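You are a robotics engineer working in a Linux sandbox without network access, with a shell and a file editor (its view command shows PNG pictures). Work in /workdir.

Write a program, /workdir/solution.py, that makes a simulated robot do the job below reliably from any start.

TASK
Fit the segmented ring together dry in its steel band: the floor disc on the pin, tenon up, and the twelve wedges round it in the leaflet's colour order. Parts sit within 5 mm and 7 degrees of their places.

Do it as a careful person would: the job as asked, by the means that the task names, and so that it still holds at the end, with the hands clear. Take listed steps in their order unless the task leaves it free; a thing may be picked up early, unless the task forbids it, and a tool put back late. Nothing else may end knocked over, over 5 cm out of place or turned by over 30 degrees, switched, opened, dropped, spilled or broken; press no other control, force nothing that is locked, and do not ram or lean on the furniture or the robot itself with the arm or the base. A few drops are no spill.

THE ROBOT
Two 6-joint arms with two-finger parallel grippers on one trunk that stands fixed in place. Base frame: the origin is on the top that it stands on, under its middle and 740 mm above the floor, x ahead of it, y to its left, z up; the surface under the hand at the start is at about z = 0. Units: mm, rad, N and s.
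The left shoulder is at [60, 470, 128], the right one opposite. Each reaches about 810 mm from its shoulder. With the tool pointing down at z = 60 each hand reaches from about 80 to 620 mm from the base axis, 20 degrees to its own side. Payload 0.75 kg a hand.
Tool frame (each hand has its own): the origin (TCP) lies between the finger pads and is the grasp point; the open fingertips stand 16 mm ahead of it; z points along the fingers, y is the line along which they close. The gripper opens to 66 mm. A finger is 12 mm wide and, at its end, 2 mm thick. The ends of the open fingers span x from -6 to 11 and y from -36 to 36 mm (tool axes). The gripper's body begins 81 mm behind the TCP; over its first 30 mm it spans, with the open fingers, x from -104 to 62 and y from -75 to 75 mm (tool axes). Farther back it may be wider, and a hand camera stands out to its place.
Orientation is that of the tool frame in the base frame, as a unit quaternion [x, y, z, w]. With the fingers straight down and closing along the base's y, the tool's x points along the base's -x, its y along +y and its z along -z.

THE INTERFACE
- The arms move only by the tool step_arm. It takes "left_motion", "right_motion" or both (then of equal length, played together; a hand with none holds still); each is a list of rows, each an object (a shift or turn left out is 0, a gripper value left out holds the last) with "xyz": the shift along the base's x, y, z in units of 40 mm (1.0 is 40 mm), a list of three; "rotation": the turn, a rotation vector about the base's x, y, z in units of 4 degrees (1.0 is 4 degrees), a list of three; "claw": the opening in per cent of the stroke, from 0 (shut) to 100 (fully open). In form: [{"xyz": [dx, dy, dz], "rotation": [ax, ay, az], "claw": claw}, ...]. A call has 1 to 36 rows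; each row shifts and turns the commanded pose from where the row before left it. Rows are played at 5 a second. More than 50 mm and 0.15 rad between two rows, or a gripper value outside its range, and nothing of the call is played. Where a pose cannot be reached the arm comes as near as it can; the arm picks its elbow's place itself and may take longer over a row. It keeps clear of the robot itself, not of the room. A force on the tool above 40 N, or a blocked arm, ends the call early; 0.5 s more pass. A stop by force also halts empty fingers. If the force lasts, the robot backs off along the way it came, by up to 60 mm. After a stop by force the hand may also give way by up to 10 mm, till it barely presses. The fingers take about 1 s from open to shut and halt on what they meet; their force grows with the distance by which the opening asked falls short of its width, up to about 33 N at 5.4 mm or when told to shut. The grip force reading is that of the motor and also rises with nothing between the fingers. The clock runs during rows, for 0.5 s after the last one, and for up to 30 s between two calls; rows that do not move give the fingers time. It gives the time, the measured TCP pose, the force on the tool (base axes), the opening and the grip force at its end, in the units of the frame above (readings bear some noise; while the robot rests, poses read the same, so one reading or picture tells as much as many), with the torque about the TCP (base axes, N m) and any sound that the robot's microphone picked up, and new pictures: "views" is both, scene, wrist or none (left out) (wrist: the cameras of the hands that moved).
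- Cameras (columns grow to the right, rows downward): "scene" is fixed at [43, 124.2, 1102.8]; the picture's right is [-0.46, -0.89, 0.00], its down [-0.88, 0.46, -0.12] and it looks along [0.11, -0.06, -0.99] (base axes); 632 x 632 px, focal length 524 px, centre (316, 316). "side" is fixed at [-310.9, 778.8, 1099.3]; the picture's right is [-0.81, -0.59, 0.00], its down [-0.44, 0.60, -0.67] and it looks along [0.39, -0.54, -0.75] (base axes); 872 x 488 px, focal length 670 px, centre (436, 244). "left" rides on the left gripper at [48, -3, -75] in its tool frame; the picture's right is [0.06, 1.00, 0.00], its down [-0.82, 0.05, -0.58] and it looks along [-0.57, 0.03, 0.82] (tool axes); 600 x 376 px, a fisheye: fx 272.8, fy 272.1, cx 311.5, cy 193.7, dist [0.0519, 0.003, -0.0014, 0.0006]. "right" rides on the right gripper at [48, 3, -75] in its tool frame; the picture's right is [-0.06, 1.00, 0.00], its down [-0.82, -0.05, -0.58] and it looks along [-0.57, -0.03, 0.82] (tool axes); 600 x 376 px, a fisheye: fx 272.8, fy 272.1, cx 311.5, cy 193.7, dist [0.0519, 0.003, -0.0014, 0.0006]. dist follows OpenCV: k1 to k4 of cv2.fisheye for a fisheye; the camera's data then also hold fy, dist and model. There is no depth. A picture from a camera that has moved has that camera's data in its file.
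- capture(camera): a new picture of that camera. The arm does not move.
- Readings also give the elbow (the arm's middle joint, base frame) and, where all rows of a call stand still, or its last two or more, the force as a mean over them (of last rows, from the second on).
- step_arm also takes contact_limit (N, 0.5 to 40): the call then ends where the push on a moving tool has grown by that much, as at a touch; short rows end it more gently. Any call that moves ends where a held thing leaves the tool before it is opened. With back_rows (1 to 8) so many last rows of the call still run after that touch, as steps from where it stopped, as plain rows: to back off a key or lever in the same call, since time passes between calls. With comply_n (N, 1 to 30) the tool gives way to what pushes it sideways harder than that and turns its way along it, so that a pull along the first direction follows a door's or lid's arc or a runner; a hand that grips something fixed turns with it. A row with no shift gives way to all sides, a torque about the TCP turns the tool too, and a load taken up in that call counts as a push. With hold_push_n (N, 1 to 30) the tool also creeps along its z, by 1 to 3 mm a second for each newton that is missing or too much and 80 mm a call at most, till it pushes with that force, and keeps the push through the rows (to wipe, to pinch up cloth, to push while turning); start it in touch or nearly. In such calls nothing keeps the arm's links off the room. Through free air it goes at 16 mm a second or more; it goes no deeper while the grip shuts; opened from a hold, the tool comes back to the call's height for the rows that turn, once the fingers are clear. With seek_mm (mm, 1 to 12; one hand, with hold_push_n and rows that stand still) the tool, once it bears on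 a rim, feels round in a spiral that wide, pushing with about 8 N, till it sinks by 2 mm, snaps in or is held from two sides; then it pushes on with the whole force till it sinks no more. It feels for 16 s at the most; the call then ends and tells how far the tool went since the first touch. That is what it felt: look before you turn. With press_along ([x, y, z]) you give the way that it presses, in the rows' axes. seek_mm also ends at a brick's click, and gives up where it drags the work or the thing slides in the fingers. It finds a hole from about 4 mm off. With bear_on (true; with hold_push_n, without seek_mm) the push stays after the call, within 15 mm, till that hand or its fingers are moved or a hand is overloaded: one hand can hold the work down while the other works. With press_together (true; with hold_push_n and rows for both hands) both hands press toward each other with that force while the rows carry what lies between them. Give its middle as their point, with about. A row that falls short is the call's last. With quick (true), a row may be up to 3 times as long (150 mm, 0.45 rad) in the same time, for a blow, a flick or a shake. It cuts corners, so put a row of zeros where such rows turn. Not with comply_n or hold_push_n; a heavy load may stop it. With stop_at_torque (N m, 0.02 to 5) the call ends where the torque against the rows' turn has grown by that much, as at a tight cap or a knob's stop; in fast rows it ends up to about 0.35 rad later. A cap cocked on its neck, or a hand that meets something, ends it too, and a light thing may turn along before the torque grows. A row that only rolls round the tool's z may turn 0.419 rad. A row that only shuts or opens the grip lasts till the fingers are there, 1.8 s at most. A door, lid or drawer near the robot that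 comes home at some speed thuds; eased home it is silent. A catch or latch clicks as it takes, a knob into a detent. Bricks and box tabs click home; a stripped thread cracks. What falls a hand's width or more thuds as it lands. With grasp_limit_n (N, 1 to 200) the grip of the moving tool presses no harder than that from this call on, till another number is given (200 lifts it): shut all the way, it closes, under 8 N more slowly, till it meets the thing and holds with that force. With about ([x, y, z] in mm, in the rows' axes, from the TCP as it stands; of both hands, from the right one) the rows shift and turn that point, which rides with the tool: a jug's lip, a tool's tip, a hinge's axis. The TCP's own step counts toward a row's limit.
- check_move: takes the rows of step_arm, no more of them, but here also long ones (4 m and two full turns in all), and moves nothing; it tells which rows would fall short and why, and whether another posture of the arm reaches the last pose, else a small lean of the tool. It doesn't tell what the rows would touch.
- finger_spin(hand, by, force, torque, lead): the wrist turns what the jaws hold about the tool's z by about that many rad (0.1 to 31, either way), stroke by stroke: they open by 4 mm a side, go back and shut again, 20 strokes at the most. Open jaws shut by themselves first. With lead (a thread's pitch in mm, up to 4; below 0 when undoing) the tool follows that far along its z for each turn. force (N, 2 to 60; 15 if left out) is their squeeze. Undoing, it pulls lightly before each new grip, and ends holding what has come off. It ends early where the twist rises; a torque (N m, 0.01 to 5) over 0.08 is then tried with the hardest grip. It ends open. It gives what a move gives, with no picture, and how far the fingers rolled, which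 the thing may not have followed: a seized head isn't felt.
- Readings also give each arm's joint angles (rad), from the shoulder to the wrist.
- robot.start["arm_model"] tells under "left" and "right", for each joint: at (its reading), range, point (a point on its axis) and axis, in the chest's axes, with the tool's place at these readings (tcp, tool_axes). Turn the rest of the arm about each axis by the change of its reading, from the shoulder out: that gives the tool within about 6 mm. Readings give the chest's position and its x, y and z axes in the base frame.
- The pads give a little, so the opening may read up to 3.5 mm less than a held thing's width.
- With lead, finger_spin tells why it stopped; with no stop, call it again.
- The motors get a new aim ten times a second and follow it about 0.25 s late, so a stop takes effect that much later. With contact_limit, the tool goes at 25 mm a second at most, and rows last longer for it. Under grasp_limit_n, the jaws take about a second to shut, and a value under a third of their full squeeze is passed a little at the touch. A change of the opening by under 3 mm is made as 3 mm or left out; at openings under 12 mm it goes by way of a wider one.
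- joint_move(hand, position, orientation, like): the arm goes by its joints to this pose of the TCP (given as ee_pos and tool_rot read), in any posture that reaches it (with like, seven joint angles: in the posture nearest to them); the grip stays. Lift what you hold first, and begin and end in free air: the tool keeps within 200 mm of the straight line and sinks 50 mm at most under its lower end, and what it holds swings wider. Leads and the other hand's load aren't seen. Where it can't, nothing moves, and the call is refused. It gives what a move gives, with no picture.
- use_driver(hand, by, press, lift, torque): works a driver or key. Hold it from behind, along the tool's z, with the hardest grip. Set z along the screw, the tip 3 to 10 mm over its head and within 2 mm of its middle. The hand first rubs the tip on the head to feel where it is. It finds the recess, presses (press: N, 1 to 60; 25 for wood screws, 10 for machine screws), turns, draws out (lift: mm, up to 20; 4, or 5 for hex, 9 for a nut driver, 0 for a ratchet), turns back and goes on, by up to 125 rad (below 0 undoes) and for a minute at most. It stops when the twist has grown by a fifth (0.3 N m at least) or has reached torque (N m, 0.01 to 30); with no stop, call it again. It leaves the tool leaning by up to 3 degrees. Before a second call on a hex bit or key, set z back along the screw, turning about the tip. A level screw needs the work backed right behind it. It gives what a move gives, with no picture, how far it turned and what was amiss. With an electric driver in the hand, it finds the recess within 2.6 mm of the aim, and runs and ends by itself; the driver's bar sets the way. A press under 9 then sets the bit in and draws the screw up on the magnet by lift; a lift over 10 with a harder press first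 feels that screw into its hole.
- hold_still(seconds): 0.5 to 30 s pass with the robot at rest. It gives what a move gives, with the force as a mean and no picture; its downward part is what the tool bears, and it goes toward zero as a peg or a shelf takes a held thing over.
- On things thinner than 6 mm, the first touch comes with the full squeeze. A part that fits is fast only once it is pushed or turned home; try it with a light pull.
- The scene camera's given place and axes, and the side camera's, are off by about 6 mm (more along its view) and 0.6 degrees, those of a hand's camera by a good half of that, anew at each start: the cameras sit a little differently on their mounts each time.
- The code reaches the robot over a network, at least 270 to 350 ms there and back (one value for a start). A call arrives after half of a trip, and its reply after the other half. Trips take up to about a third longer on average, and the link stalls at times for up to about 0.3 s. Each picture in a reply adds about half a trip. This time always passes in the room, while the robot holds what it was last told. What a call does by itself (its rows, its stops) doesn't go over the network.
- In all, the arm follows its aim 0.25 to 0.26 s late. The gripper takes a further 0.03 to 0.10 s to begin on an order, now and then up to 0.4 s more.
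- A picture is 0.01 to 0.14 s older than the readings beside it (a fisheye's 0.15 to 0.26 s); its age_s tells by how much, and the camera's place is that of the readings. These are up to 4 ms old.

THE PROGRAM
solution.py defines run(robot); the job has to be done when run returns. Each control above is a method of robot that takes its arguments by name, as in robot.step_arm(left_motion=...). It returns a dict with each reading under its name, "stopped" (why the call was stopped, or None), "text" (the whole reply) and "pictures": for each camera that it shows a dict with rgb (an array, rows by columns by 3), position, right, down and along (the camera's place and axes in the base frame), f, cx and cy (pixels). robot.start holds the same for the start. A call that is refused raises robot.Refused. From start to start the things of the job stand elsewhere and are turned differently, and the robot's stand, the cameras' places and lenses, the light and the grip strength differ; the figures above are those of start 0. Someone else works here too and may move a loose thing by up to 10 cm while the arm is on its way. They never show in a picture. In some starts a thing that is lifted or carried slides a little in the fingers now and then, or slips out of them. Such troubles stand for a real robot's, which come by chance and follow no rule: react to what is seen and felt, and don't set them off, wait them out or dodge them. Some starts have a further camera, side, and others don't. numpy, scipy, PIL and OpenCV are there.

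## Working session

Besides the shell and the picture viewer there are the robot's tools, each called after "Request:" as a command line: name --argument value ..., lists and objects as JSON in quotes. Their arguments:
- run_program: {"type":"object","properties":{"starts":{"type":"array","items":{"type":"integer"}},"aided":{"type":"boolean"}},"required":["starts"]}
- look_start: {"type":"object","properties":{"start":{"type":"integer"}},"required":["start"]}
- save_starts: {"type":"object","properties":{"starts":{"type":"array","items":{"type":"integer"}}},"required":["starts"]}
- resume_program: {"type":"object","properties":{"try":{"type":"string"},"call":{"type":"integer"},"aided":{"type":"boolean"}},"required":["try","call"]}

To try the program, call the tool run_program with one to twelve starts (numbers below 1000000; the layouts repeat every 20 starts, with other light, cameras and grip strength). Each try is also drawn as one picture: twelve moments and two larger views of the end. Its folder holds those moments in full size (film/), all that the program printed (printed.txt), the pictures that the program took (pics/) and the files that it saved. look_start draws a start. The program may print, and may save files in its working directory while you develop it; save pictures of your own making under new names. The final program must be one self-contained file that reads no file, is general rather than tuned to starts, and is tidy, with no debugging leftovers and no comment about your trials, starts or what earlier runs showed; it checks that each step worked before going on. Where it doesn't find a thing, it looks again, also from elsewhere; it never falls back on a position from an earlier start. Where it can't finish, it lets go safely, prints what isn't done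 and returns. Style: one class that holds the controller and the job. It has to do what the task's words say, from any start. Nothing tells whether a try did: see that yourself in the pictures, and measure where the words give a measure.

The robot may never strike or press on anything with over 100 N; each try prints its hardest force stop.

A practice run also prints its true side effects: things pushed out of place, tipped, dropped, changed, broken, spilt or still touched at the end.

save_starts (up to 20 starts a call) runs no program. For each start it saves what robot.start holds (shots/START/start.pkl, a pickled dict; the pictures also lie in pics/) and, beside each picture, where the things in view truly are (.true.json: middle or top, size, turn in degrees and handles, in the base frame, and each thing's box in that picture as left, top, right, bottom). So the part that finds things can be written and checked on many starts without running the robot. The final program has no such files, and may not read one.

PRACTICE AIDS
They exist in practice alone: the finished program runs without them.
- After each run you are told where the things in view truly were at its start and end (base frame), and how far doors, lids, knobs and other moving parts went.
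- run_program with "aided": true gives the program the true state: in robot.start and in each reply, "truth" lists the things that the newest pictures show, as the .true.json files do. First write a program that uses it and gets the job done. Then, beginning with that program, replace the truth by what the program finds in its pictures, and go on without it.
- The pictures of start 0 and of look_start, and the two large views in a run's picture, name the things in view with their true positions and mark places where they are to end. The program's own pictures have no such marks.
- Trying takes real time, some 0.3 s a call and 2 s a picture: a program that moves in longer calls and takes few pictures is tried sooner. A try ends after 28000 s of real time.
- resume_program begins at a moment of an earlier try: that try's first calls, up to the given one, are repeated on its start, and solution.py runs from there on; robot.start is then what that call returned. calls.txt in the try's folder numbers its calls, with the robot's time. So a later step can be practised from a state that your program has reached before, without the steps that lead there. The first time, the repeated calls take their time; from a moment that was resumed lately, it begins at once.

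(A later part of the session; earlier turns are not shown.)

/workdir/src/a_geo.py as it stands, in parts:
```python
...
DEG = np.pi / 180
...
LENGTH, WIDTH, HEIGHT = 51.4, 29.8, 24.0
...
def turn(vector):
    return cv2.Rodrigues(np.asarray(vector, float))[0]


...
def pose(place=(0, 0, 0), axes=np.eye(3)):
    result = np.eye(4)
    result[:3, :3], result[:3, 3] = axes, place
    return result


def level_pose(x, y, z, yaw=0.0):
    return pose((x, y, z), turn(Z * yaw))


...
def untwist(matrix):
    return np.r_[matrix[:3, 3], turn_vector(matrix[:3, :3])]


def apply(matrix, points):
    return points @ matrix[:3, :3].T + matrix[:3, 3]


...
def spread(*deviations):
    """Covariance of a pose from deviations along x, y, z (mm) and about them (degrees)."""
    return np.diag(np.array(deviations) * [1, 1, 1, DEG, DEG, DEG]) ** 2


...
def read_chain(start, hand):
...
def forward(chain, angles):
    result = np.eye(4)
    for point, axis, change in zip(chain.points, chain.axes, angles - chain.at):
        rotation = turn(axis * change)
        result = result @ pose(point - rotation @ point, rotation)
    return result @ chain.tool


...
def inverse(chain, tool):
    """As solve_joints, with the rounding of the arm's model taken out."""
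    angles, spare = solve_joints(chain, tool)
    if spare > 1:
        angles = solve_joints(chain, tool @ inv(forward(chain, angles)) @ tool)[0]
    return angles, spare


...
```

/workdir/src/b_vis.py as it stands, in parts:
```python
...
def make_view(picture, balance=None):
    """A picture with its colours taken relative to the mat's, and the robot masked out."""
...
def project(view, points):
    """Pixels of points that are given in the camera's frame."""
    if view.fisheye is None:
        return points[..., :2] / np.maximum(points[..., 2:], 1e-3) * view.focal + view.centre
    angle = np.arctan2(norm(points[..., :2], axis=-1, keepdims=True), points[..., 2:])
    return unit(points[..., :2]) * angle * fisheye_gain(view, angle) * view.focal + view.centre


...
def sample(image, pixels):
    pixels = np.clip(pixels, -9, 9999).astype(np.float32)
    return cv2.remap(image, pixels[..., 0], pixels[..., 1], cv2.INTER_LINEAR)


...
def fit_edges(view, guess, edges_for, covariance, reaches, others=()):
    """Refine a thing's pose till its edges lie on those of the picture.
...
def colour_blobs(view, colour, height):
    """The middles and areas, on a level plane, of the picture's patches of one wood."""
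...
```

View /workdir/start0/pics/000_scene.png

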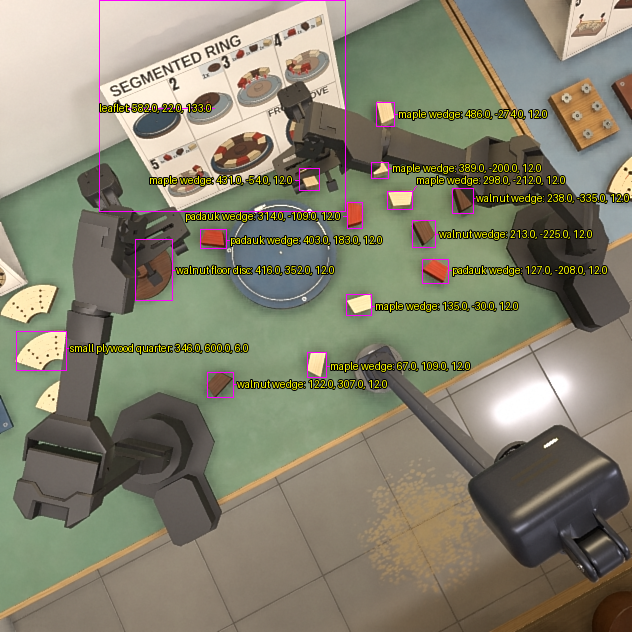

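View /workdir/start0/pics/000_side.png

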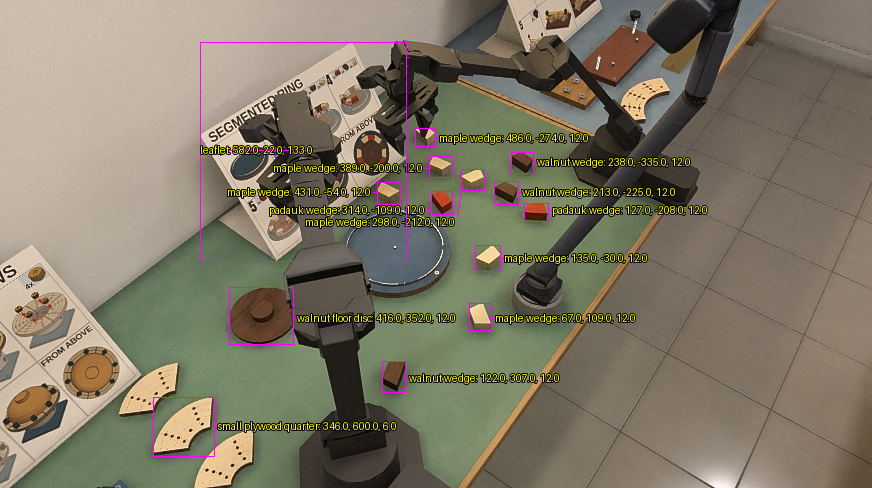

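```bash
cd /workdir && cat solution.py && cat ba.py cal.py fing.py && ls runs/005_start0/pics | head -80 && python3 -c "
import json;d=json.load(open('shots/0/pics/000_scene.true.json'));print(json.dumps(d)[:3500])"
```

```text
import numpy as np
from scipy.spatial.transform import Rotation as R
J=[0,1,3,4,5,6]
def rot(v): return R.from_rotvec(v).as_matrix()
class Kin:
    def __init__(s,start,h):
        m=start['arm_model'][h]; C=np.array(start['chest axes']).T; c=np.array(start['chest position'])
        s.at=np.array(m['at'])[J]; s.rng=np.array(m['range'])[J]
        s.pt=np.array(m['point'])[J]@C.T+c; s.ax=np.array(m['axis'])[J]@C.T
        s.ax/=np.linalg.norm(s.ax,axis=1)[:,None]
        s.p0=C@m['tcp']+c; s.R0=R.from_matrix(C@np.array(m['tool_axes']).T).as_matrix()
    def fk(s,q,jac=False):
        Rm=np.eye(3); t=np.zeros(3); A=[];P=[]
        for i in range(6):
            A.append(Rm@s.ax[i]); P.append(Rm@s.pt[i]+t)
            r=rot(s.ax[i]*(q[i]-s.at[i]))
            t=Rm@(s.pt[i]-r@s.pt[i])+t; Rm=Rm@r
        p=Rm@s.p0+t; A=np.array(A)
        if jac: return p,Rm@s.R0,np.vstack([np.cross(A,p-np.array(P)).T,A.T])
        return p,Rm@s.R0
    def ik(s,p,Rt,q):
        q=np.array(q,float)
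        for _ in range(40):
            a,B,Jm=s.fk(q,True)
            e=np.r_[p-a,R.from_matrix(Rt@B.T).as_rotvec()]
            if np.abs(e[:3]).max()<1e-3 and np.abs(e[3:]).max()<1e-6: break
            d=np.linalg.solve(Jm,e); q+=d*min(1,0.3/np.abs(d).max())
        return q
import pickle,time
def run(robot):
    st=robot.start; log=[]
    robot.step_arm(right_motion=[{'xyz':[0,-0.8,0]}]*8)
    h='left'; k=Kin(st,h)
    cp=np.array(st[h+'_ee_pos']); cR=R.from_quat(st[h+'_tool_rot']).as_matrix()
    qc=k.ik(cp,cR,np.array(st[h+'_joint angles'])[J])
    def goq(q,tag,n=1,still=0,**kw):
        nonlocal qc,cp,cR
        rows=[]; n=max(n,int(np.ceil(np.linalg.norm(k.fk(q)[0]-cp)/40)),int(np.ceil(R.from_matrix(k.fk(q)[1]@cR.T).magnitude()/0.12)))
        for i in range(n):
            p,M=k.fk(qc+(q-qc)*(i+1)/n)
            rows.append({'xyz':list((p-cp)/40),'rotation':list(R.from_matrix(M@cR.T).as_rotvec(degrees=True)/4)}); cp,cR=p,M
        r=robot.step_arm(**{h+'_motion':rows+[{}]*still},**kw); qc=q.copy()
        log.append((tag,qc.copy(),n,still,r)); return r
    D=R.from_quat([0,1,0,0]).as_matrix()
    rng=np.random.default_rng(1)
    for P,pics in (([340,110,75],True),([380,20,75],False),([250,230,75],False)):
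        q0=k.ik(np.array(P,float),D,qc)
        goq(q0,'big',20,2,views='wrist')
        amp=np.array([10,22,22,14,14,14])*1e-3
        for s,n in ((1.5,1),(-1.5,1),(1.5,1),(-1.5,3),(1.5,3),(-1.5,1)):
            goq(q0+s*amp,'sq',n,0); goq(qc,'rest')
        for a in list(np.arange(-1.35,1.5,0.15))+list(np.arange(1.35,-1.0,-0.15)): goq(q0+a*amp,'ramp')
        for i in range(14): goq(q0+rng.uniform(-1.5,1.5,6)*amp,'rnd',1,2,**({'views':'wrist'} if pics else {}))
    pickle.dump((st,log),open('log.pkl','wb'))
    print('.'*1500)
import pickle,sys
from vis import *
from scipy.optimize import least_squares
np.set_printoptions(precision=2,suppress=True,linewidth=200)
run=sys.argv[1]; yawoff=np.radians(float(sys.argv[2]))
st,log=pickle.load(open(f'runs/{run}/log.pkl','rb'))
G=dict(cx=312,cy=68,Rb=104.,hb=28.,Rp=120.,hp=20.,L=52.,W=30.,H=24.)
views=[]
for h,tag,s,q,r in log:
    if tag=='cal' or (tag=='claw' and r['left_opening']<1):
        v=prep(r['pictures'][h]); v['r']=r; v['h']=h; v['C']=v['T'].copy(); views.append(v)
W=[(t['name'].split()[0],flat(*t['centre'][:2],0,np.radians(t['yaw'])+yawoff)) for t in st['truth'] if 'wedge' in t['name']]
keys=list(G)
def models(G,v,wed):
    Tp=flat(G['cx'],G['cy'],0,0); M=[]
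    M.append((Tp,circle(G['Rb'],G['hb'],180),'ridge')); M.append((Tp,circle(G['Rp'],G['hp'],180),'plate'))
    if wed:
        for c,T in W:
            eye=ap(inv(T),v['eye'])
            if np.linalg.norm(eye)>300: continue
            S,K=wedge_edges(eye,5,(G['L'],G['W'],G['H'])); M.append((T,S,c))
            if len(K[0]): M.append((T,K,(c,)))
    return M
def res(G,v,C,wed,obs):
    out=[]
    for (T,E,k),(i,uv,n,w) in zip(models(G,v,wed),obs):
        out.append(((project(v,ap(inv(C)@T,E[0][i]))-uv)*n).sum(1)*w)
    return np.concatenate(out)
for it,(reach,wed,geo) in enumerate([(40,0,0),(25,0,0),(12,0,1),(10,0,1),(16,1,0),(14,1,1),(10,1,1),(6,1,1),(4,1,1),(3,1,1),(3,1,1)]):
    for v in views:
        v['eye']=v['C'][:3,3].copy()
        v['obs']=[observe(v,inv(v['C'])@T,*E,reach,k) for T,E,k in models(G,v,wed)]
    for inner in range(3):
        N=len(keys); H=np.zeros((N+6*len(views),)*2); g=np.zeros(len(H)); allr=[]
        for a,v in enumerate(views):
            def f(x):
                G2={k:G[k]+x[j] for j,k in enumerate(keys)}; C=v['C']@twist(x[N:])
                return res(G2,v,C,wed,v['obs'])
            r0=f(np.zeros(N+6)); e=np.r_[np.full(N+3,1e-2),[1e-4]*3]
            Jm=np.array([(f(np.eye(N+6)[j]*e[j])-r0)/e[j] for j in range(N+6)]).T
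            w=1/(1+(r0/(reach/6))**2); ix=np.r_[:N,N+6*a:N+6*a+6]
            H[np.ix_(ix,ix)]+=Jm.T@(Jm*w[:,None]); g[ix]+=Jm.T@(w*r0); allr.append(r0)
            D=inv(v['T'])@v['C']; d=np.r_[D[:3,3],rvec(D[:3,:3])]; pw=1/np.array([10,10,10,.05,.05,.05])**2*(1 if wed else 30)
            H[ix[N:],ix[N:]]+=pw; g[ix[N:]]+=pw*d
        H[np.arange(N),np.arange(N)]+=(1e-3 if wed else 30) if geo else 1e9
        x=-np.linalg.solve(H,g)
        for j,k in enumerate(keys): G[k]+=x[j]
        for a,v in enumerate(views): v['C']=v['C']@twist(x[N+6*a:N+6*a+6])
    print(it,np.array(list(G.values())),np.median(np.abs(np.concatenate(allr))),sum(map(len,allr)))
print(keys,np.sqrt(np.diag(inv(H))[:N])*0.3)
ims=[]
for v in views:
    im=cv2.resize(v['rgb'][:,:,::-1],None,fx=1,fy=1)
    for (T,E,k),o in zip(models(G,v,1),v['obs']):
        for p in project(v,ap(inv(v['C'])@T,E[0])): cv2.circle(im,tuple(np.round(p).astype(int)),1,(255,0,255),-1)
    ims.append(im)
    print(v['h'],v['C'][:3,3]-v['T'][:3,3],np.degrees(rvec(v['C'][:3,:3]@v['T'][:3,:3].T)),np.degrees(rvec(v['T'][:3,:3].T@v['C'][:3,:3])))
cv2.imwrite('tmp/a.png',np.vstack([np.hstack(ims[i:i+3]) for i in (0,17)]))
pickle.dump((G,[(v['h'],v['r'],v['C']) for v in views]),open(f'tmp/ba_{run}.pkl','wb'))
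import pickle,sys
from vis import *
from kin import Kin,J
from scipy.optimize import least_squares
np.set_printoptions(precision=2,suppress=True,linewidth=200)
for run in ('005_start0','005_start20'):
  st,log=pickle.load(open(f'runs/{run}/log.pkl','rb'))
  G,V=pickle.load(open(f'tmp/ba_{run}.pkl','rb'))
  for hand in ('left','right'):
    k=Kin(st,hand); D=[]
    for h,r,C in V:
        if h!=hand: continue
        T=pose(R.from_quat(r[h+'_tool_rot']).as_matrix(),r[h+'_ee_pos'])
        q=k.ik(T[:3,3],T[:3,:3],np.array(r[h+'_joint angles'])[J])
        D.append((q,inv(T)@campose(r['pictures'][h]),C,T))
    X0=D[0][1].copy(); X0[:3,3]=np.mean([d[1][:3,3] for d in D],0); X0[:3,:3]=R.from_matrix([d[1][:3,:3] for d in D]).mean().as_matrix()
    print(run,hand,'X',X0[:3,3],np.degrees(rvec(X0[:3,:3])),'sd',np.std([d[1][:3,3] for d in D],0))
    for name,sb in (('joints',1e-4),('joints+base',1)):
        sig=np.r_[[0.04]*6,[4]*3,[0.01]*3,np.r_[[10]*3,[.03]*3]*sb]
        def errs(x):
            out=[]
            for q,X,C,T in D:
                p,M=k.fk(q+x[:6]); P=twist(x[12:])@pose(M,p)@X0@twist(x[6:12])
                a=P@inv(X0); b=C@inv(X0)
                out.append(np.r_[a[:3,3]-b[:3,3],np.degrees(rvec(a[:3,:3]@b[:3,:3].T))])
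            return np.array(out)
        s=least_squares(lambda x:np.r_[(errs(x)/[.7,.7,.7,.25,.25,.25]).ravel(),x/sig],np.zeros(18),x_scale=sig)
        print('  ',name,np.degrees(s.x[:6]),s.x[6:9],np.degrees(s.x[9:12]),s.x[12:15],np.degrees(s.x[15:]),'\n       rms',errs(s.x).std(0))
        if name=='joints' and run=='005_start0' and hand=='left': print(errs(s.x))
import pickle,sys
from vis import *
from scipy.optimize import least_squares
np.set_printoptions(precision=2,suppress=True,linewidth=200)
X0={'left':pose(rot(np.radians([-28.07,-26.42,83.6])),[48,-3,-74.5]),'right':pose(rot(np.radians([-26.84,-28.5,90.21])),[48,3,-74.6])}
groups=[]
for run in ('005_start0','005_start20'):
    st,log=pickle.load(open(f'runs/{run}/log.pkl','rb'))
    groups.append(('left',[(prep(r['pictures'][h]),r['left_opening']) for h,tag,s,q,r in log if tag=='claw' and r['left_opening']>5]))
    groups.append(('right',[(prep(r['pictures'][h]),r['right_opening']) for h,tag,s,q,r in log if h=='right' and tag=='cal'][:3]))
for i in range(1,12):
    s=pickle.load(open(f'shots/{i}/start.pkl','rb'))
    for h in ('left','right'): groups.append((h,[(prep(s['pictures'][h]),66.)]))
M0=np.array([14,12,6,1,-6,-8,0,  0,0.])
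def edges(m,op):
    out=[]
    for sg in (1,-1):
        pts=np.array([[m[0],m[1],-9],[m[2],m[3],16],[-m[2],m[7],16],[m[5],m[6],-9]])*[1,sg,1]+[0,sg*(op+m[8])/2,0]
        for a,b,o,n in ((0,1,[1,0,0],14),(1,2,[0,-sg,0],8),(2,3,[0,-sg,0],14)):
            u=np.linspace(0.15,0.85,n)[:,None]; d=pts[b]-pts[a]
            out.append((pts[a]+u*d,np.tile(d/np.linalg.norm(d),(n,1)),np.tile(o,(n,1))))
    return [np.vstack(x) for x in zip(*out)]
m=M0.copy(); x=np.zeros((len(groups),6))
for reach in (30,20,12,8,5,3,3):
    obs=[[observe(v,inv(X0[h]@twist(x[g])),*edges(m,op),reach,'finger') for v,op in vs] for g,(h,vs) in enumerate(groups)]
    def f(z,parts=False):
        mm=z[:9]; xx=z[9:].reshape(-1,6); out=[]
        for g,(h,vs) in enumerate(groups):
            for (v,op),(i,uv,n,w) in zip(vs,obs[g]):
                out.append(((project(v,ap(inv(X0[h]@twist(xx[g])),edges(mm,op)[0][i]))-uv)*n).sum(1)*w)
        if parts: return np.concatenate(out)
        return np.r_[np.concatenate(out),(xx/[4,4,4,.006,.006,.006]).ravel()*0.3,(mm-M0)/5*(.3 if reach<15 else 10)]
    s=least_squares(f,np.r_[m,x.ravel()],loss='soft_l1',f_scale=reach/8,max_nfev=6,x_scale='jac')
    m=s.x[:9]; x=s.x[9:].reshape(-1,6); r=f(s.x,1); print(reach,m,len(r),np.median(abs(r)))
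for g in range(len(groups)): print(groups[g][0],x[g,:3],np.degrees(x[g,3:]),len(obs[g][0][0]))
ims=[]
for g,k in ((0,0),(0,2),(1,0),(6,0)):
    h,vs=groups[g]; v,op=vs[k]; im=cv2.resize(v['rgb'][100:230,170:440,::-1],None,fx=3,fy=3,interpolation=cv2.INTER_CUBIC)
    for p in project(v,ap(inv(X0[h]@twist(x[g])),edges(m,op)[0])): cv2.circle(im,tuple(np.round((p-[170,100])*3+1).astype(int)),1,(255,0,255),-1)
    ims.append(im)
cv2.imwrite('tmp/a.png',np.vstack([np.hstack(ims[:2]),np.hstack(ims[2:])]))
000_left.json
000_left.png
000_right.json
000_right.png
000_scene.json
000_scene.png
000_side.json
000_side.png
002_left.json
002_left.png
004_left.json
004_left.png
005_left.json
005_left.png
007_left.json
007_left.png
008_left.json
008_left.png
010_left.json
010_left.png
011_left.json
011_left.png
013_left.json
013_left.png
014_left.json
014_left.png
016_left.json
016_left.png
017_left.json
017_left.png
019_left.json
019_left.png
020_left.json
020_left.png
022_left.json
022_left.png
023_left.json
023_left.png
025_left.json
025_left.png
026_left.json
026_left.png
027_left.json
027_left.png
029_left.json
029_left.png
030_left.json
030_left.png
032_left.json
032_left.png
033_left.json
033_left.png
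035_left.json
035_left.png
036_left.json
036_left.png
038_left.json
038_left.png
039_left.json
039_left.png
041_left.json
041_left.png
042_left.json
042_left.png
044_left.json
044_left.png
047_right.json
047_right.png
048_right.json
048_right.png
050_right.json
050_right.png
051_right.json
051_right.png
053_right.json
053_right.png
054_right.json
054_right.png
055_right.json
055_right.png
{"time_s": 0.0, "things": [{"name": "walnut floor disc", "centre": [416.0, 352.0, 12.0], "size": [132.0, 132.0, 24.0], "yaw": -89.0, "tilt": 0, "foot_top_z": [0.0, 24.0], "box": [135, 239, 172, 300]}, {"name": "maple wedge", "centre": [389.0, -200.0, 12.0], "size": [52.0, 30.0, 24.0], "yaw": -177.0, "tilt": 0, "foot_top_z": [0.0, 24.0], "box": [371, 162, 388, 178]}, {"name": "padauk wedge", "centre": [127.0, -208.0, 12.0], "size": [52.0, 30.0, 24.0], "yaw": 32.0, "tilt": 0, "foot_top_z": [0.0, 24.0], "box": [422, 259, 448, 283]}, {"name": "walnut wedge", "centre": [213.0, -225.0, 12.0], "size": [52.0, 30.0, 24.0], "yaw": -1.0, "tilt": 0, "foot_top_z": [0.0, 24.0], "box": [412, 220, 435, 247]}, {"name": "maple wedge", "centre": [486.0, -274.0, 12.0], "size": [52.0, 30.0, 24.0], "yaw": -16.0, "tilt": 0, "foot_top_z": [0.0, 24.0], "box": [376, 102, 394, 126]}, {"name": "padauk wedge", "centre": [314.0, -109.0, 12.0], "size": [52.0, 30.0, 24.0], "yaw": -25.0, "tilt": 0, "foot_top_z": [0.0, 24.0], "box": [347, 202, 362, 228]}, {"name": "walnut wedge", "centre": [238.0, -335.0, 12.0], "size": [52.0, 30.0, 24.0], "yaw": -12.0, "tilt": 0, "foot_top_z": [0.0, 24.0], "box": [452, 188, 473, 213]}, {"name": "maple wedge", "centre": [431.0, -54.0, 12.0], "size": [52.0, 30.0, 24.0], "yaw": -178.0, "tilt": 0, "foot_top_z": [0.0, 24.0], "box": [299, 168, 319, 190]}, {"name": "maple wedge", "centre": [298.0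, -212.0, 12.0], "size": [52.0, 30.0, 24.0], "yaw": -112.0, "tilt": 0, "foot_top_z": [0.0, 24.0], "box": [387, 191, 412, 209]}, {"name": "walnut wedge", "centre": [122.0, 307.0, 12.0], "size": [52.0, 30.0, 24.0], "yaw": 111.0, "tilt": 0, "foot_top_z": [0.0, 24.0], "box": [207, 372, 233, 397]}, {"name": "maple wedge", "centre": [67.0, 109.0, 12.0], "size": [52.0, 30.0, 24.0], "yaw": 141.0, "tilt": 0, "foot_top_z": [0.0, 24.0], "box": [307, 352, 326, 377]}, {"name": "maple wedge", "centre": [135.0, -30.0, 12.0], "size": [52.0, 30.0, 24.0], "yaw": -99.0, "tilt": 0, "foot_top_z": [0.0, 24.0], "box": [346, 294, 371, 315]}, {"name": "padauk wedge", "centre": [403.0, 183.0, 12.0], "size": [52.0, 30.0, 24.0], "yaw": 57.0, "tilt": 0, "foot_top_z": [0.0, 24.0], "box": [200, 229, 226, 248]}, {"name": "leaflet", "centre": [582.0, 22.0, 133.0], "size": [420.0, 193.0, 265.0], "yaw": -93.0, "tilt": 0, "foot_top_z": [0.0, 265.0], "box": [99, 0, 345, 211]}, {"name": "small plywood quarter", "centre": [346.0, 600.0, 6.0], "size": [129.0, 68.0, 12.0], "yaw": -90.0, "tilt": 0, "foot_top_z": [0.0, 12.0], "box": [16, 331, 66, 370]}]}
```

```bash
cd /workdir && python3 -c "
import pickle,cv2,numpy as np
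st,log=pickle.load(open('runs/005_start0/log.pkl','rb'))
for i,(h,tag,s,q,r) in enumerate(log): print(i,h,tag,np.round(r[h+'_ee_pos']),np.round(r[h+'_tool_rot'],2),r[h+'_opening'])
idx=[0,5,9]+[i for i,l in enumerate(log) if l[1]=='obj'][:6]
ims=[log[i][4]['pictures'][log[i][0]]['rgb'][:,:,::-1] for i in idx]
while len(ims)%3: ims.append(ims[0]*0)
cv2.imwrite('tmp/a.png',np.vstack([np.hstack(ims[i:i+3]) for i in range(0,len(ims),3)]))
print(idx)
print({k:(v if k!='rgb' else v.shape) for k,v in log[0][4]['pictures']['left'].items()})
print(log[0][4]['text'])
print(st['arm_model']['left'])
"
```

```text
0 right  [ 353. -399.  255.] [ 0.  1.  0. -0.] 66.0
1 left cal [369.  74.  84.] [ 0.  1.  0. -0.] 66.0
2 left cal [367. 104. 118.] [ 0.34  0.94  0.01 -0.08] 66.0
3 left cal [338. 116. 126.] [ 0.64  0.77 -0.   -0.02] 66.0
4 left cal [310. 140.  61.] [ 0.86  0.5   0.09 -0.03] 66.0
5 left cal [275. 132.  95.] [ 1.    0.09 -0.02 -0.02] 66.0
6 left cal [285.  88.  73.] [ 0.94  0.34 -0.03 -0.07] 66.0
7 left cal [253.  71.  84.] [ 0.71  0.71 -0.   -0.02] 66.0
8 left cal [259.  39. 112.] [0.26 0.96 0.05 0.01] 66.0
9 left cal [292.  39. 117.] [-0.17  0.98  0.    0.  ] 66.0
10 left cal [313.  19. 129.] [-0.5   0.86  0.09  0.1 ] 66.0
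11 left cal [338.  23.  73.] [ 0.76 -0.64 -0.02 -0.02] 66.0
12 left cal [352.  45. 118.] [-0.5   0.86 -0.03 -0.06] 66.0
13 left cal [312. 103. 117.] [ 0.71 -0.71 -0.02 -0.01] 66.0
14 left cal [257.  78.  72.] [ 0.8  -0.6   0.06 -0.03] 66.0
15 left cal [359. 112. 135.] [-0.22  0.97  0.02  0.02] 66.0
16 left cal [292. 111.  84.] [ 0.12  0.99 -0.09  0.  ] 66.0
17 left claw [313. 100. 120.] [0.04 1.   0.02 0.02] 66.0
18 left claw [313. 100. 120.] [0.04 1.   0.02 0.02] 46.0
19 left claw [313.  99. 120.] [0.04 1.   0.02 0.02] 29.9
20 left claw [313.  99. 120.] [0.04 1.   0.02 0.02] 13.0
21 left claw [313.  99. 120.] [0.04 1.   0.02 0.02] 0.0
22 left claw [313.  99. 120.] [0.04 1.   0.02 0.02] 66.0
23 left obj [393. 307. 108.] [0.04 1.   0.02 0.01] 66.0
24 left obj [414. 348.  85.] [0.53 0.85 0.   0.02] 66.0
25 left obj [430. 357.  72.] [ 0.88  0.47 -0.02  0.02] 66.0
26 left obj [411. 268. 102.] [-0.54  0.84  0.03  0.01] 66.0
27 left obj [390. 208.  82.] [-0.44  0.9   0.03  0.01] 66.0
28 left obj [164. 307.  85.] [0.6  0.8  0.   0.02] 66.0
29 left obj [144. 308.  86.] [ 0.99  0.14 -0.02  0.01] 66.0
30 left  [341. 454. 262.] [0.04 1.   0.01 0.01] 66.0
31 right cal [298. -26.  86.] [-0.5   0.87  0.   -0.01] 66.0
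32 right cal [301.  -5. 113.] [ 0.76 -0.64 -0.03 -0.03] 66.0
33 right cal [269.  16. 102.] [ 0.96 -0.26 -0.01  0.02] 66.0
34 right cal [249.  29. 108.] [-0.34  0.94  0.04  0.06] 66.0
35 right cal [258.   7. 102.] [-0.  1.  0.  0.] 66.0
36 right cal [318. -12.  81.] [0.34 0.94 0.1  0.03] 66.0
37 right cal [280.   7.  95.] [ 0.77  0.64 -0.01  0.02] 66.0
38 right cal [231.  37.  96.] [0.17 0.97 0.1  0.11] 66.0
39 right cal [219.  -1.  76.] [-0.26  0.97  0.01  0.  ] 66.0
40 right cal [329. -21. 118.] [ 0.86 -0.5   0.08 -0.04] 66.0
41 right  [ 351. -449.  250.] [-0.    1.    0.01 -0.01] 66.0Traceback (most recent call last):
  File "<string>", line 6, in <module>
    ims=[log[i][4]['pictures'][log[i][0]]['rgb'][:,:,::-1] for i in idx]
         ~~~~~~~~~~~~~~~~~~~~~^^^^^^^^^^^
KeyError: 'right'
```

View /workdir/tmp/a.png

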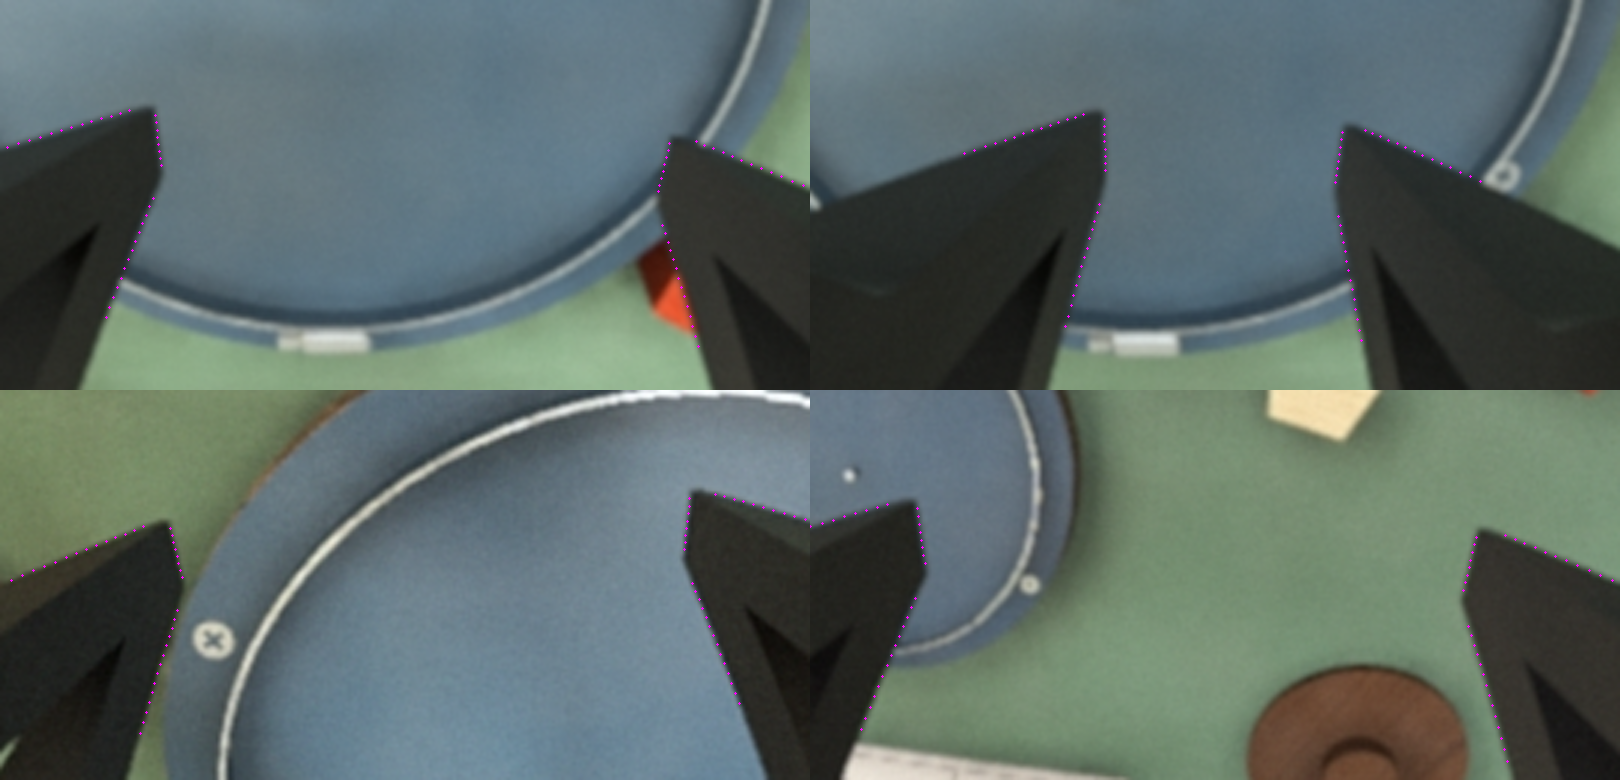

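```bash
cd /workdir && python3 -c "
import pickle,cv2,numpy as np
st,log=pickle.load(open('runs/005_start0/log.pkl','rb'))
idx=[1,5,9,23,24,25,27,28,35]
ims=[log[i][4]['pictures'][log[i][0]]['rgb'][:,:,::-1] for i in idx]
cv2.imwrite('tmp/a.png',np.vstack([np.hstack(ims[i:i+3]) for i in range(0,len(ims),3)]))
print({k:(v if k!='rgb' else v.shape) for k,v in log[1][4]['pictures']['left'].items()})
print(log[1][4]['text'])
print(st['arm_model']['left'])
print(list(log[1][4]))
"
```

```text
{'position': array([320.8,  70.2, 159. ]), 'right': array([-0.0584,  0.9983,  0.0071]), 'down': array([0.8198, 0.044 , 0.571 ]), 'along': array([ 0.5697,  0.0392, -0.8209]), 'f': 272.8, 'cx': 311.5, 'cy': 193.7, 'fy': 272.1, 'dist': array([ 0.0519,  0.003 , -0.0014,  0.0006]), 'model': 'fisheye', 'age_s': 0.222, 'rgb': (376, 600, 3)}
clock: 6.8
left_ee_pos: [368.9, 73.6, 84.0]
left_tool_rot: [0.001, 1.0, 0.003, -0.003]
left_contact_force: [-4.1, 5.6, -0.4]
left_mean force: [-3.8, 5.34, -0.31]
left_ft_torque: [0.15, 0.13, 0.0]
left_opening: 66.0
left_gripper_force: 0.0
left_joint angles: [0.908, 0.567, 0.0, 1.222, 0.0, 1.361, 0.906]
left_elbow: [190.0, 303.1, 349.0]
right_ee_pos: [352.3, -399.4, 254.6]
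right_tool_rot: [0.002, 1.0, 0.004, -0.002]
right_contact_force: [5.1, 1.2, 1.2]
right_mean force: [4.14, 1.16, 1.71]
right_ft_torque: [0.02, -0.09, 0.01]
right_opening: 66.0
right_gripper_force: 0.0
right_joint angles: [0.23, -0.19, 0.0, 1.693, 0.01, 1.641, 0.234]
right_elbow: [60.9, -469.8, 434.2]
left joints allow a turn about the tool's z of: [3.84, -2.094]
chest position: [-0.1, 0.1, 128.0]
chest axes: [[1.0, 0.0, 0.0], [0.0, 1.0, 0.0], [0.0, 0.0, 1.0]]
{'at': [0.65729, -0.06405, 0.0, 1.39923, -0.00052, 1.82003, 0.65537], 'range': [[-3.05433, 3.05433], [-1.81514, 1.22173], [0.0, 0.0], [0.03491, 3.10669], [-3.05433, 3.05433], [-1.8326, 2.19911], [-3.05433, 3.05433]], 'point': [[60.0, 470.0, -48.0], [60.0, 470.0, 0.0], [60.0, 470.0, 0.0], [91.9, 445.4, 303.2], [245.8, 326.6, 349.9], [322.8, 267.2, 373.3], [321.7, 268.1, 268.5]], 'axis': [[0.0, 0.0, -1.0], [0.6109, 0.7917, 0.0], [0.0, 0.0, 0.0], [0.6109, 0.7917, 0.0], [-0.7698, 0.5941, -0.2334], [0.6109, 0.7917, 0.0005], [0.0105, -0.0087, 0.9999]], 'slides': [False, False, False, False, False, False, False], 'tcp': [320.8, 268.9, 173.5], 'tool_axes': [[-1.0, 0.0009, 0.0098], [0.001, 1.0, 0.0087], [-0.0098, 0.0087, -0.9999]]}
['stopped', 'text', 'clock', 'left_ee_pos', 'left_tool_rot', 'left_contact_force', 'left_mean force', 'left_ft_torque', 'left_opening', 'left_gripper_force', 'left_joint angles', 'left_elbow', 'right_ee_pos', 'right_tool_rot', 'right_contact_force', 'right_mean force', 'right_ft_torque', 'right_opening', 'right_gripper_force', 'right_joint angles', 'right_elbow', "left joints allow a turn about the tool's z of", 'chest position', 'chest axes', 'truth', 'pictures']
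```

View /workdir/tmp/a.png

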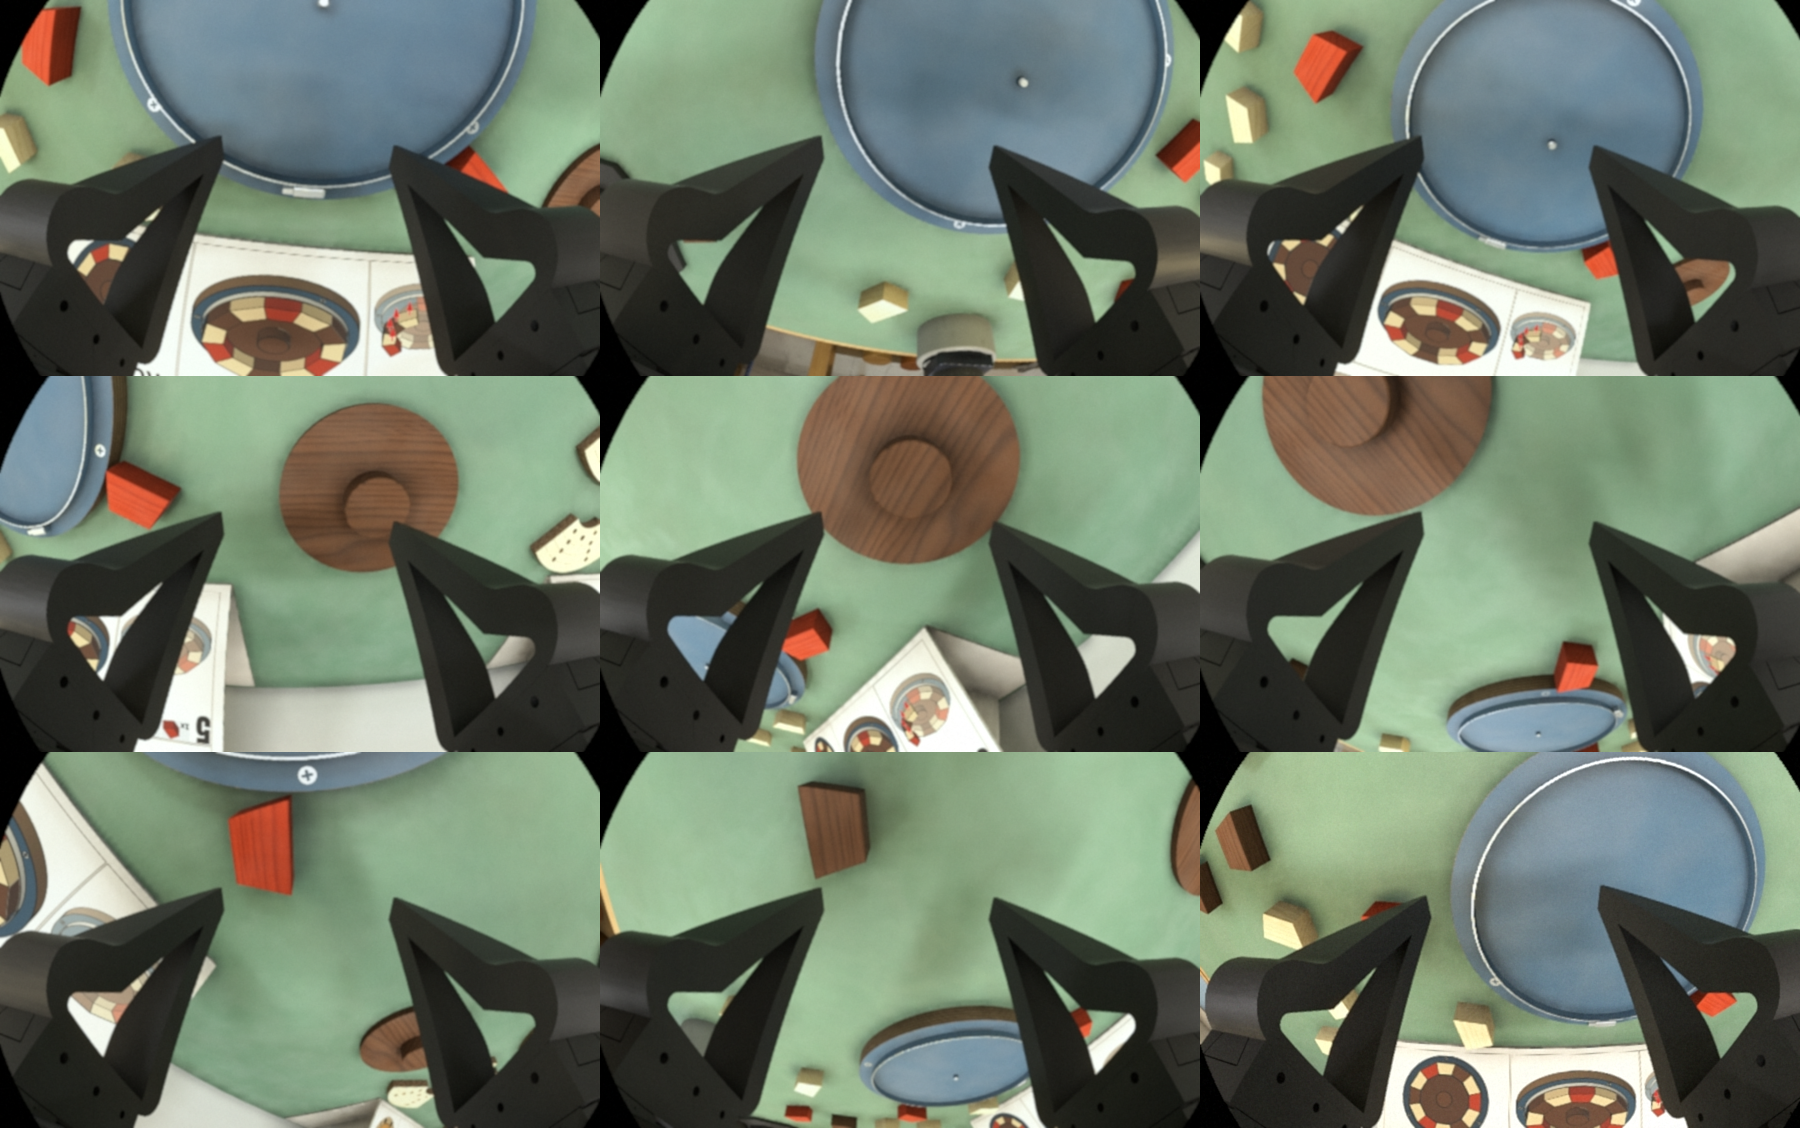

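```bash
cd /workdir && cat > t_dim.py <<'EOF'
import pickle,json,time
exec(open('src/a_geo.py').read()+open('src/b_vis.py').read())
np.set_printoptions(precision=2,suppress=True,linewidth=200)
# IK test
s=pickle.load(open('shots/3/start.pkl','rb'))
rng=np.random.default_rng(0)
for h in ('left','right'):
    c=read_chain(s,h); e=[]
    t0=time.time()
    for i in range(300):
        T=pose([rng.uniform(30,550),rng.uniform(-300,300),rng.uniform(10,250)],turn(rng.normal(0,.15,3))@turn(Z*rng.uniform(-3,3))@turn(Y*np.pi))
        q,sp=inverse(c,T)
        if sp>2: e.append(np.abs(untwist(inv(T)@forward(c,q))))
    print(h,len(e),np.max(e,0)*[1,1,1,1000,1000,1000],(time.time()-t0)/300)
    T=pose(s[h+'_ee_pos'],Rotation.from_quat(s[h+'_tool_rot']).as_matrix()); print(inverse(c,T),s[h+'_joint angles'])
# screws
for run in ('005_start0','005_start20'):
    G,V=pickle.load(open(f'tmp/ba_{run}.pkl','rb')); print(G)
    acc=[];
    for h,r,C in V:
        v=make_view(r['pictures'][h]); v.pose=C
        ang=np.arange(0,360,0.5)*DEG; rad=np.arange(96,122,0.5)
        P=np.dstack([G['cx']+rad[:,None]*np.cos(ang),G['cy']+rad[:,None]*np.sin(ang),np.full((len(rad),len(ang)),G['hp']+0.5)])
        px=project(v,apply(inv(C),P)); im=sample(v.rgb,px); fr=sample(v.free,px)>0.99
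        acc.append(np.where(fr[...,None],im,np.nan))
    m=np.nanmedian(acc,0)
    cv2.imwrite(f'tmp/{run}.png',cv2.resize(np.nan_to_num(m)[:,:,::-1],None,fx=2.5,fy=4))
    w=m.min(2); 
    for a0 in (60,180,300):
        sl=w[22:42,2*(a0-14):2*(a0+14)]; ww=np.clip(sl-np.median(sl)-25,0,None); 
        print(a0,(ww.sum(1)@rad[22:42])/ww.sum(),(ww.sum(0)@ang[2*(a0-14):2*(a0+14)])/ww.sum()/DEG)
a=np.vstack([cv2.imread(f'tmp/{r}.png') for r in ('005_start0','005_start20')]); cv2.imwrite('tmp/a.png',a)
# disc
for run in ('005_start0','005_start20'):
  st,log=pickle.load(open(f'runs/{run}/log.pkl','rb'))
  for i in (23,24,25):
    h,tag,s_,q,r=log[i]; v=make_view(r['pictures'][h])
    bl=[(m,a) for m,a,o in colour_blobs(v,'walnut',10) if a>5000]
    if not bl: continue
    m=max(bl,key=lambda b:b[1])[0]
    res=[]
    for DISC_THICKNESS in (6,8,10,12,14):
        DISC_TOP=DISC_THICKNESS-HEIGHT/2; row=[]
        for TENON_RADIUS in (20,22,24,25,26,27,28,30):
            f=fit_edges(v,level_pose(*m,12),disc_edges,spread(8,8,8,2,2,.01),(16,8,4,2))
            row.append(f.count)
        print(run,i,DISC_THICKNESS,row,f.pose[:3,3])
EOF
python3 t_dim.py 2>&1 | grep -v Warn
```

```text
[ WARN:0@1.650] global loadsave.cpp:1063 imwrite_ Unsupported depth image for selected encoder is fallbacked to CV_8U.
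left 164 [0. 0. 0. 0. 0. 0.] 0.0005742216110229492
(array([ 0.66, -0.06,  1.42, -0.  ,  1.8 ,  0.66]), np.float64(109.74863246734708)) [0.658, -0.065, 0.0, 1.419, -0.002, 1.801, 0.656]
right 157 [0. 0. 0. 0. 0. 0.] 0.0005897045135498047
(array([0.95, 0.54, 0.83, 0.  , 1.79, 0.95]), np.float64(29.934297952527118)) [0.955, 0.539, 0.0, 0.827, 0.002, 1.791, 0.949]
{'cx': np.float64(308.1151773958288), 'cy': np.float64(69.70068509672343), 'Rb': np.float64(101.79574400727714), 'hb': np.float64(25.95516589465286), 'Rp': np.float64(117.87452123871296), 'hp': np.float64(17.376849566817622), 'L': np.float64(51.16428117347688), 'W': np.float64(29.505377184698467), 'H': np.float64(23.17205357389779)}
60 111.77770491354846 60.01719122121677
180 110.35805805036567 179.7874037544233
300 110.64857242154775 300.02214399485405
{'cx': np.float64(308.24393921203966), 'cy': np.float64(69.66778605563034), 'Rb': np.float64(101.72809309433447), 'hb': np.float64(25.781413224364787), 'Rp': np.float64(117.80703155073849), 'hp': np.float64(17.293481527167167), 'L': np.float64(51.26956180343704), 'W': np.float64(29.616479806180227), 'H': np.float64(23.29605743746984)}
60 111.72420361949862 59.775287318905136
180 110.36690958197032 179.90087698824863
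300 110.6880918513781 299.9060045282185
005_start0 23 6 [89, 122, 108, 104, 105, 103, 103, 103] [413.25 353.25   8.88]
005_start0 23 8 [100, 124, 102, 107, 106, 105, 105, 105] [413.34 353.38   6.95]
005_start0 23 10 [114, 122, 104, 106, 103, 103, 103, 103] [413.42 353.52   5.01]
005_start0 23 12 [117, 124, 105, 104, 103, 103, 103, 103] [413.48 353.65   3.04]
005_start0 23 14 [119, 122, 106, 103, 103, 103, 103, 103] [413.49 353.75   1.03]
005_start0 24 6 [93, 101, 96, 88, 88, 88, 88, 88] [411.72 351.36   9.73]
005_start0 24 8 [96, 101, 95, 88, 88, 88, 88, 88] [411.64 351.37   7.74]
005_start0 24 10 [99, 103, 89, 88, 88, 88, 88, 88] [411.57 351.37   5.74]
005_start0 24 12 [98, 103, 88, 88, 88, 88, 88, 88] [411.5  351.37   3.75]
005_start0 24 14 [99, 104, 88, 88, 88, 88, 88, 88] [411.44 351.37   1.76]
005_start0 25 6 [38, 55, 5, 6, 3, 5, 7, 7] [383.09 429.89   9.91]
005_start0 25 8 [4, 5, 6, 4, 5, 4, 3, 5] [382.56 427.87  10.36]
005_start0 25 10 [4, 4, 5, 3, 5, 4, 4, 4] [381.96 425.67  11.73]
005_start0 25 12 [4, 4, 4, 5, 4, 2, 4, 4] [381.81 424.55  11.77]
005_start0 25 14 [4, 2, 4, 4, 2, 5, 3, 5] [383.55 426.41  10.49]
005_start20 23 6 [90, 124, 113, 109, 101, 101, 103, 101] [419.28 357.31   7.91]
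005_start20 23 8 [101, 124, 110, 107, 98, 100, 102, 98] [419.48 357.52   5.77]
005_start20 23 10 [108, 124, 108, 95, 97, 98, 105, 105] [418.36 356.81   3.92]
005_start20 23 12 [110, 113, 105, 90, 109, 105, 104, 104] [418.48 356.97   1.97]
005_start20 23 14 [114, 106, 91, 109, 107, 103, 103, 103] [418.52 357.12  -0.06]
005_start20 24 6 [93, 108, 103, 95, 94, 94, 94, 94] [417.64 349.06   8.13]
005_start20 24 8 [96, 109, 95, 94, 94, 94, 94, 94] [417.55 349.07   6.14]
005_start20 24 10 [100, 108, 95, 94, 94, 94, 94, 94] [417.47 349.09   4.14]
005_start20 24 12 [104, 108, 94, 94, 94, 94, 94, 94] [417.39 349.11   2.15]
005_start20 24 14 [105, 108, 94, 94, 94, 94, 94, 94] [417.3  349.12   0.15]
005_start20 25 6 [105, 120, 88, 77, 104, 104, 104, 104] [412.08 346.55   9.44]
005_start20 25 8 [115, 120, 80, 105, 104, 104, 104, 104] [412.   346.55   7.44]
005_start20 25 10 [116, 113, 81, 104, 104, 104, 104, 104] [411.93 346.56   5.45]
005_start20 25 12 [116, 99, 104, 104, 104, 104, 104, 104] [411.85 346.57   3.45]
005_start20 25 14 [117, 88, 104, 104, 104, 104, 104, 104] [411.78 346.57   1.46]
```

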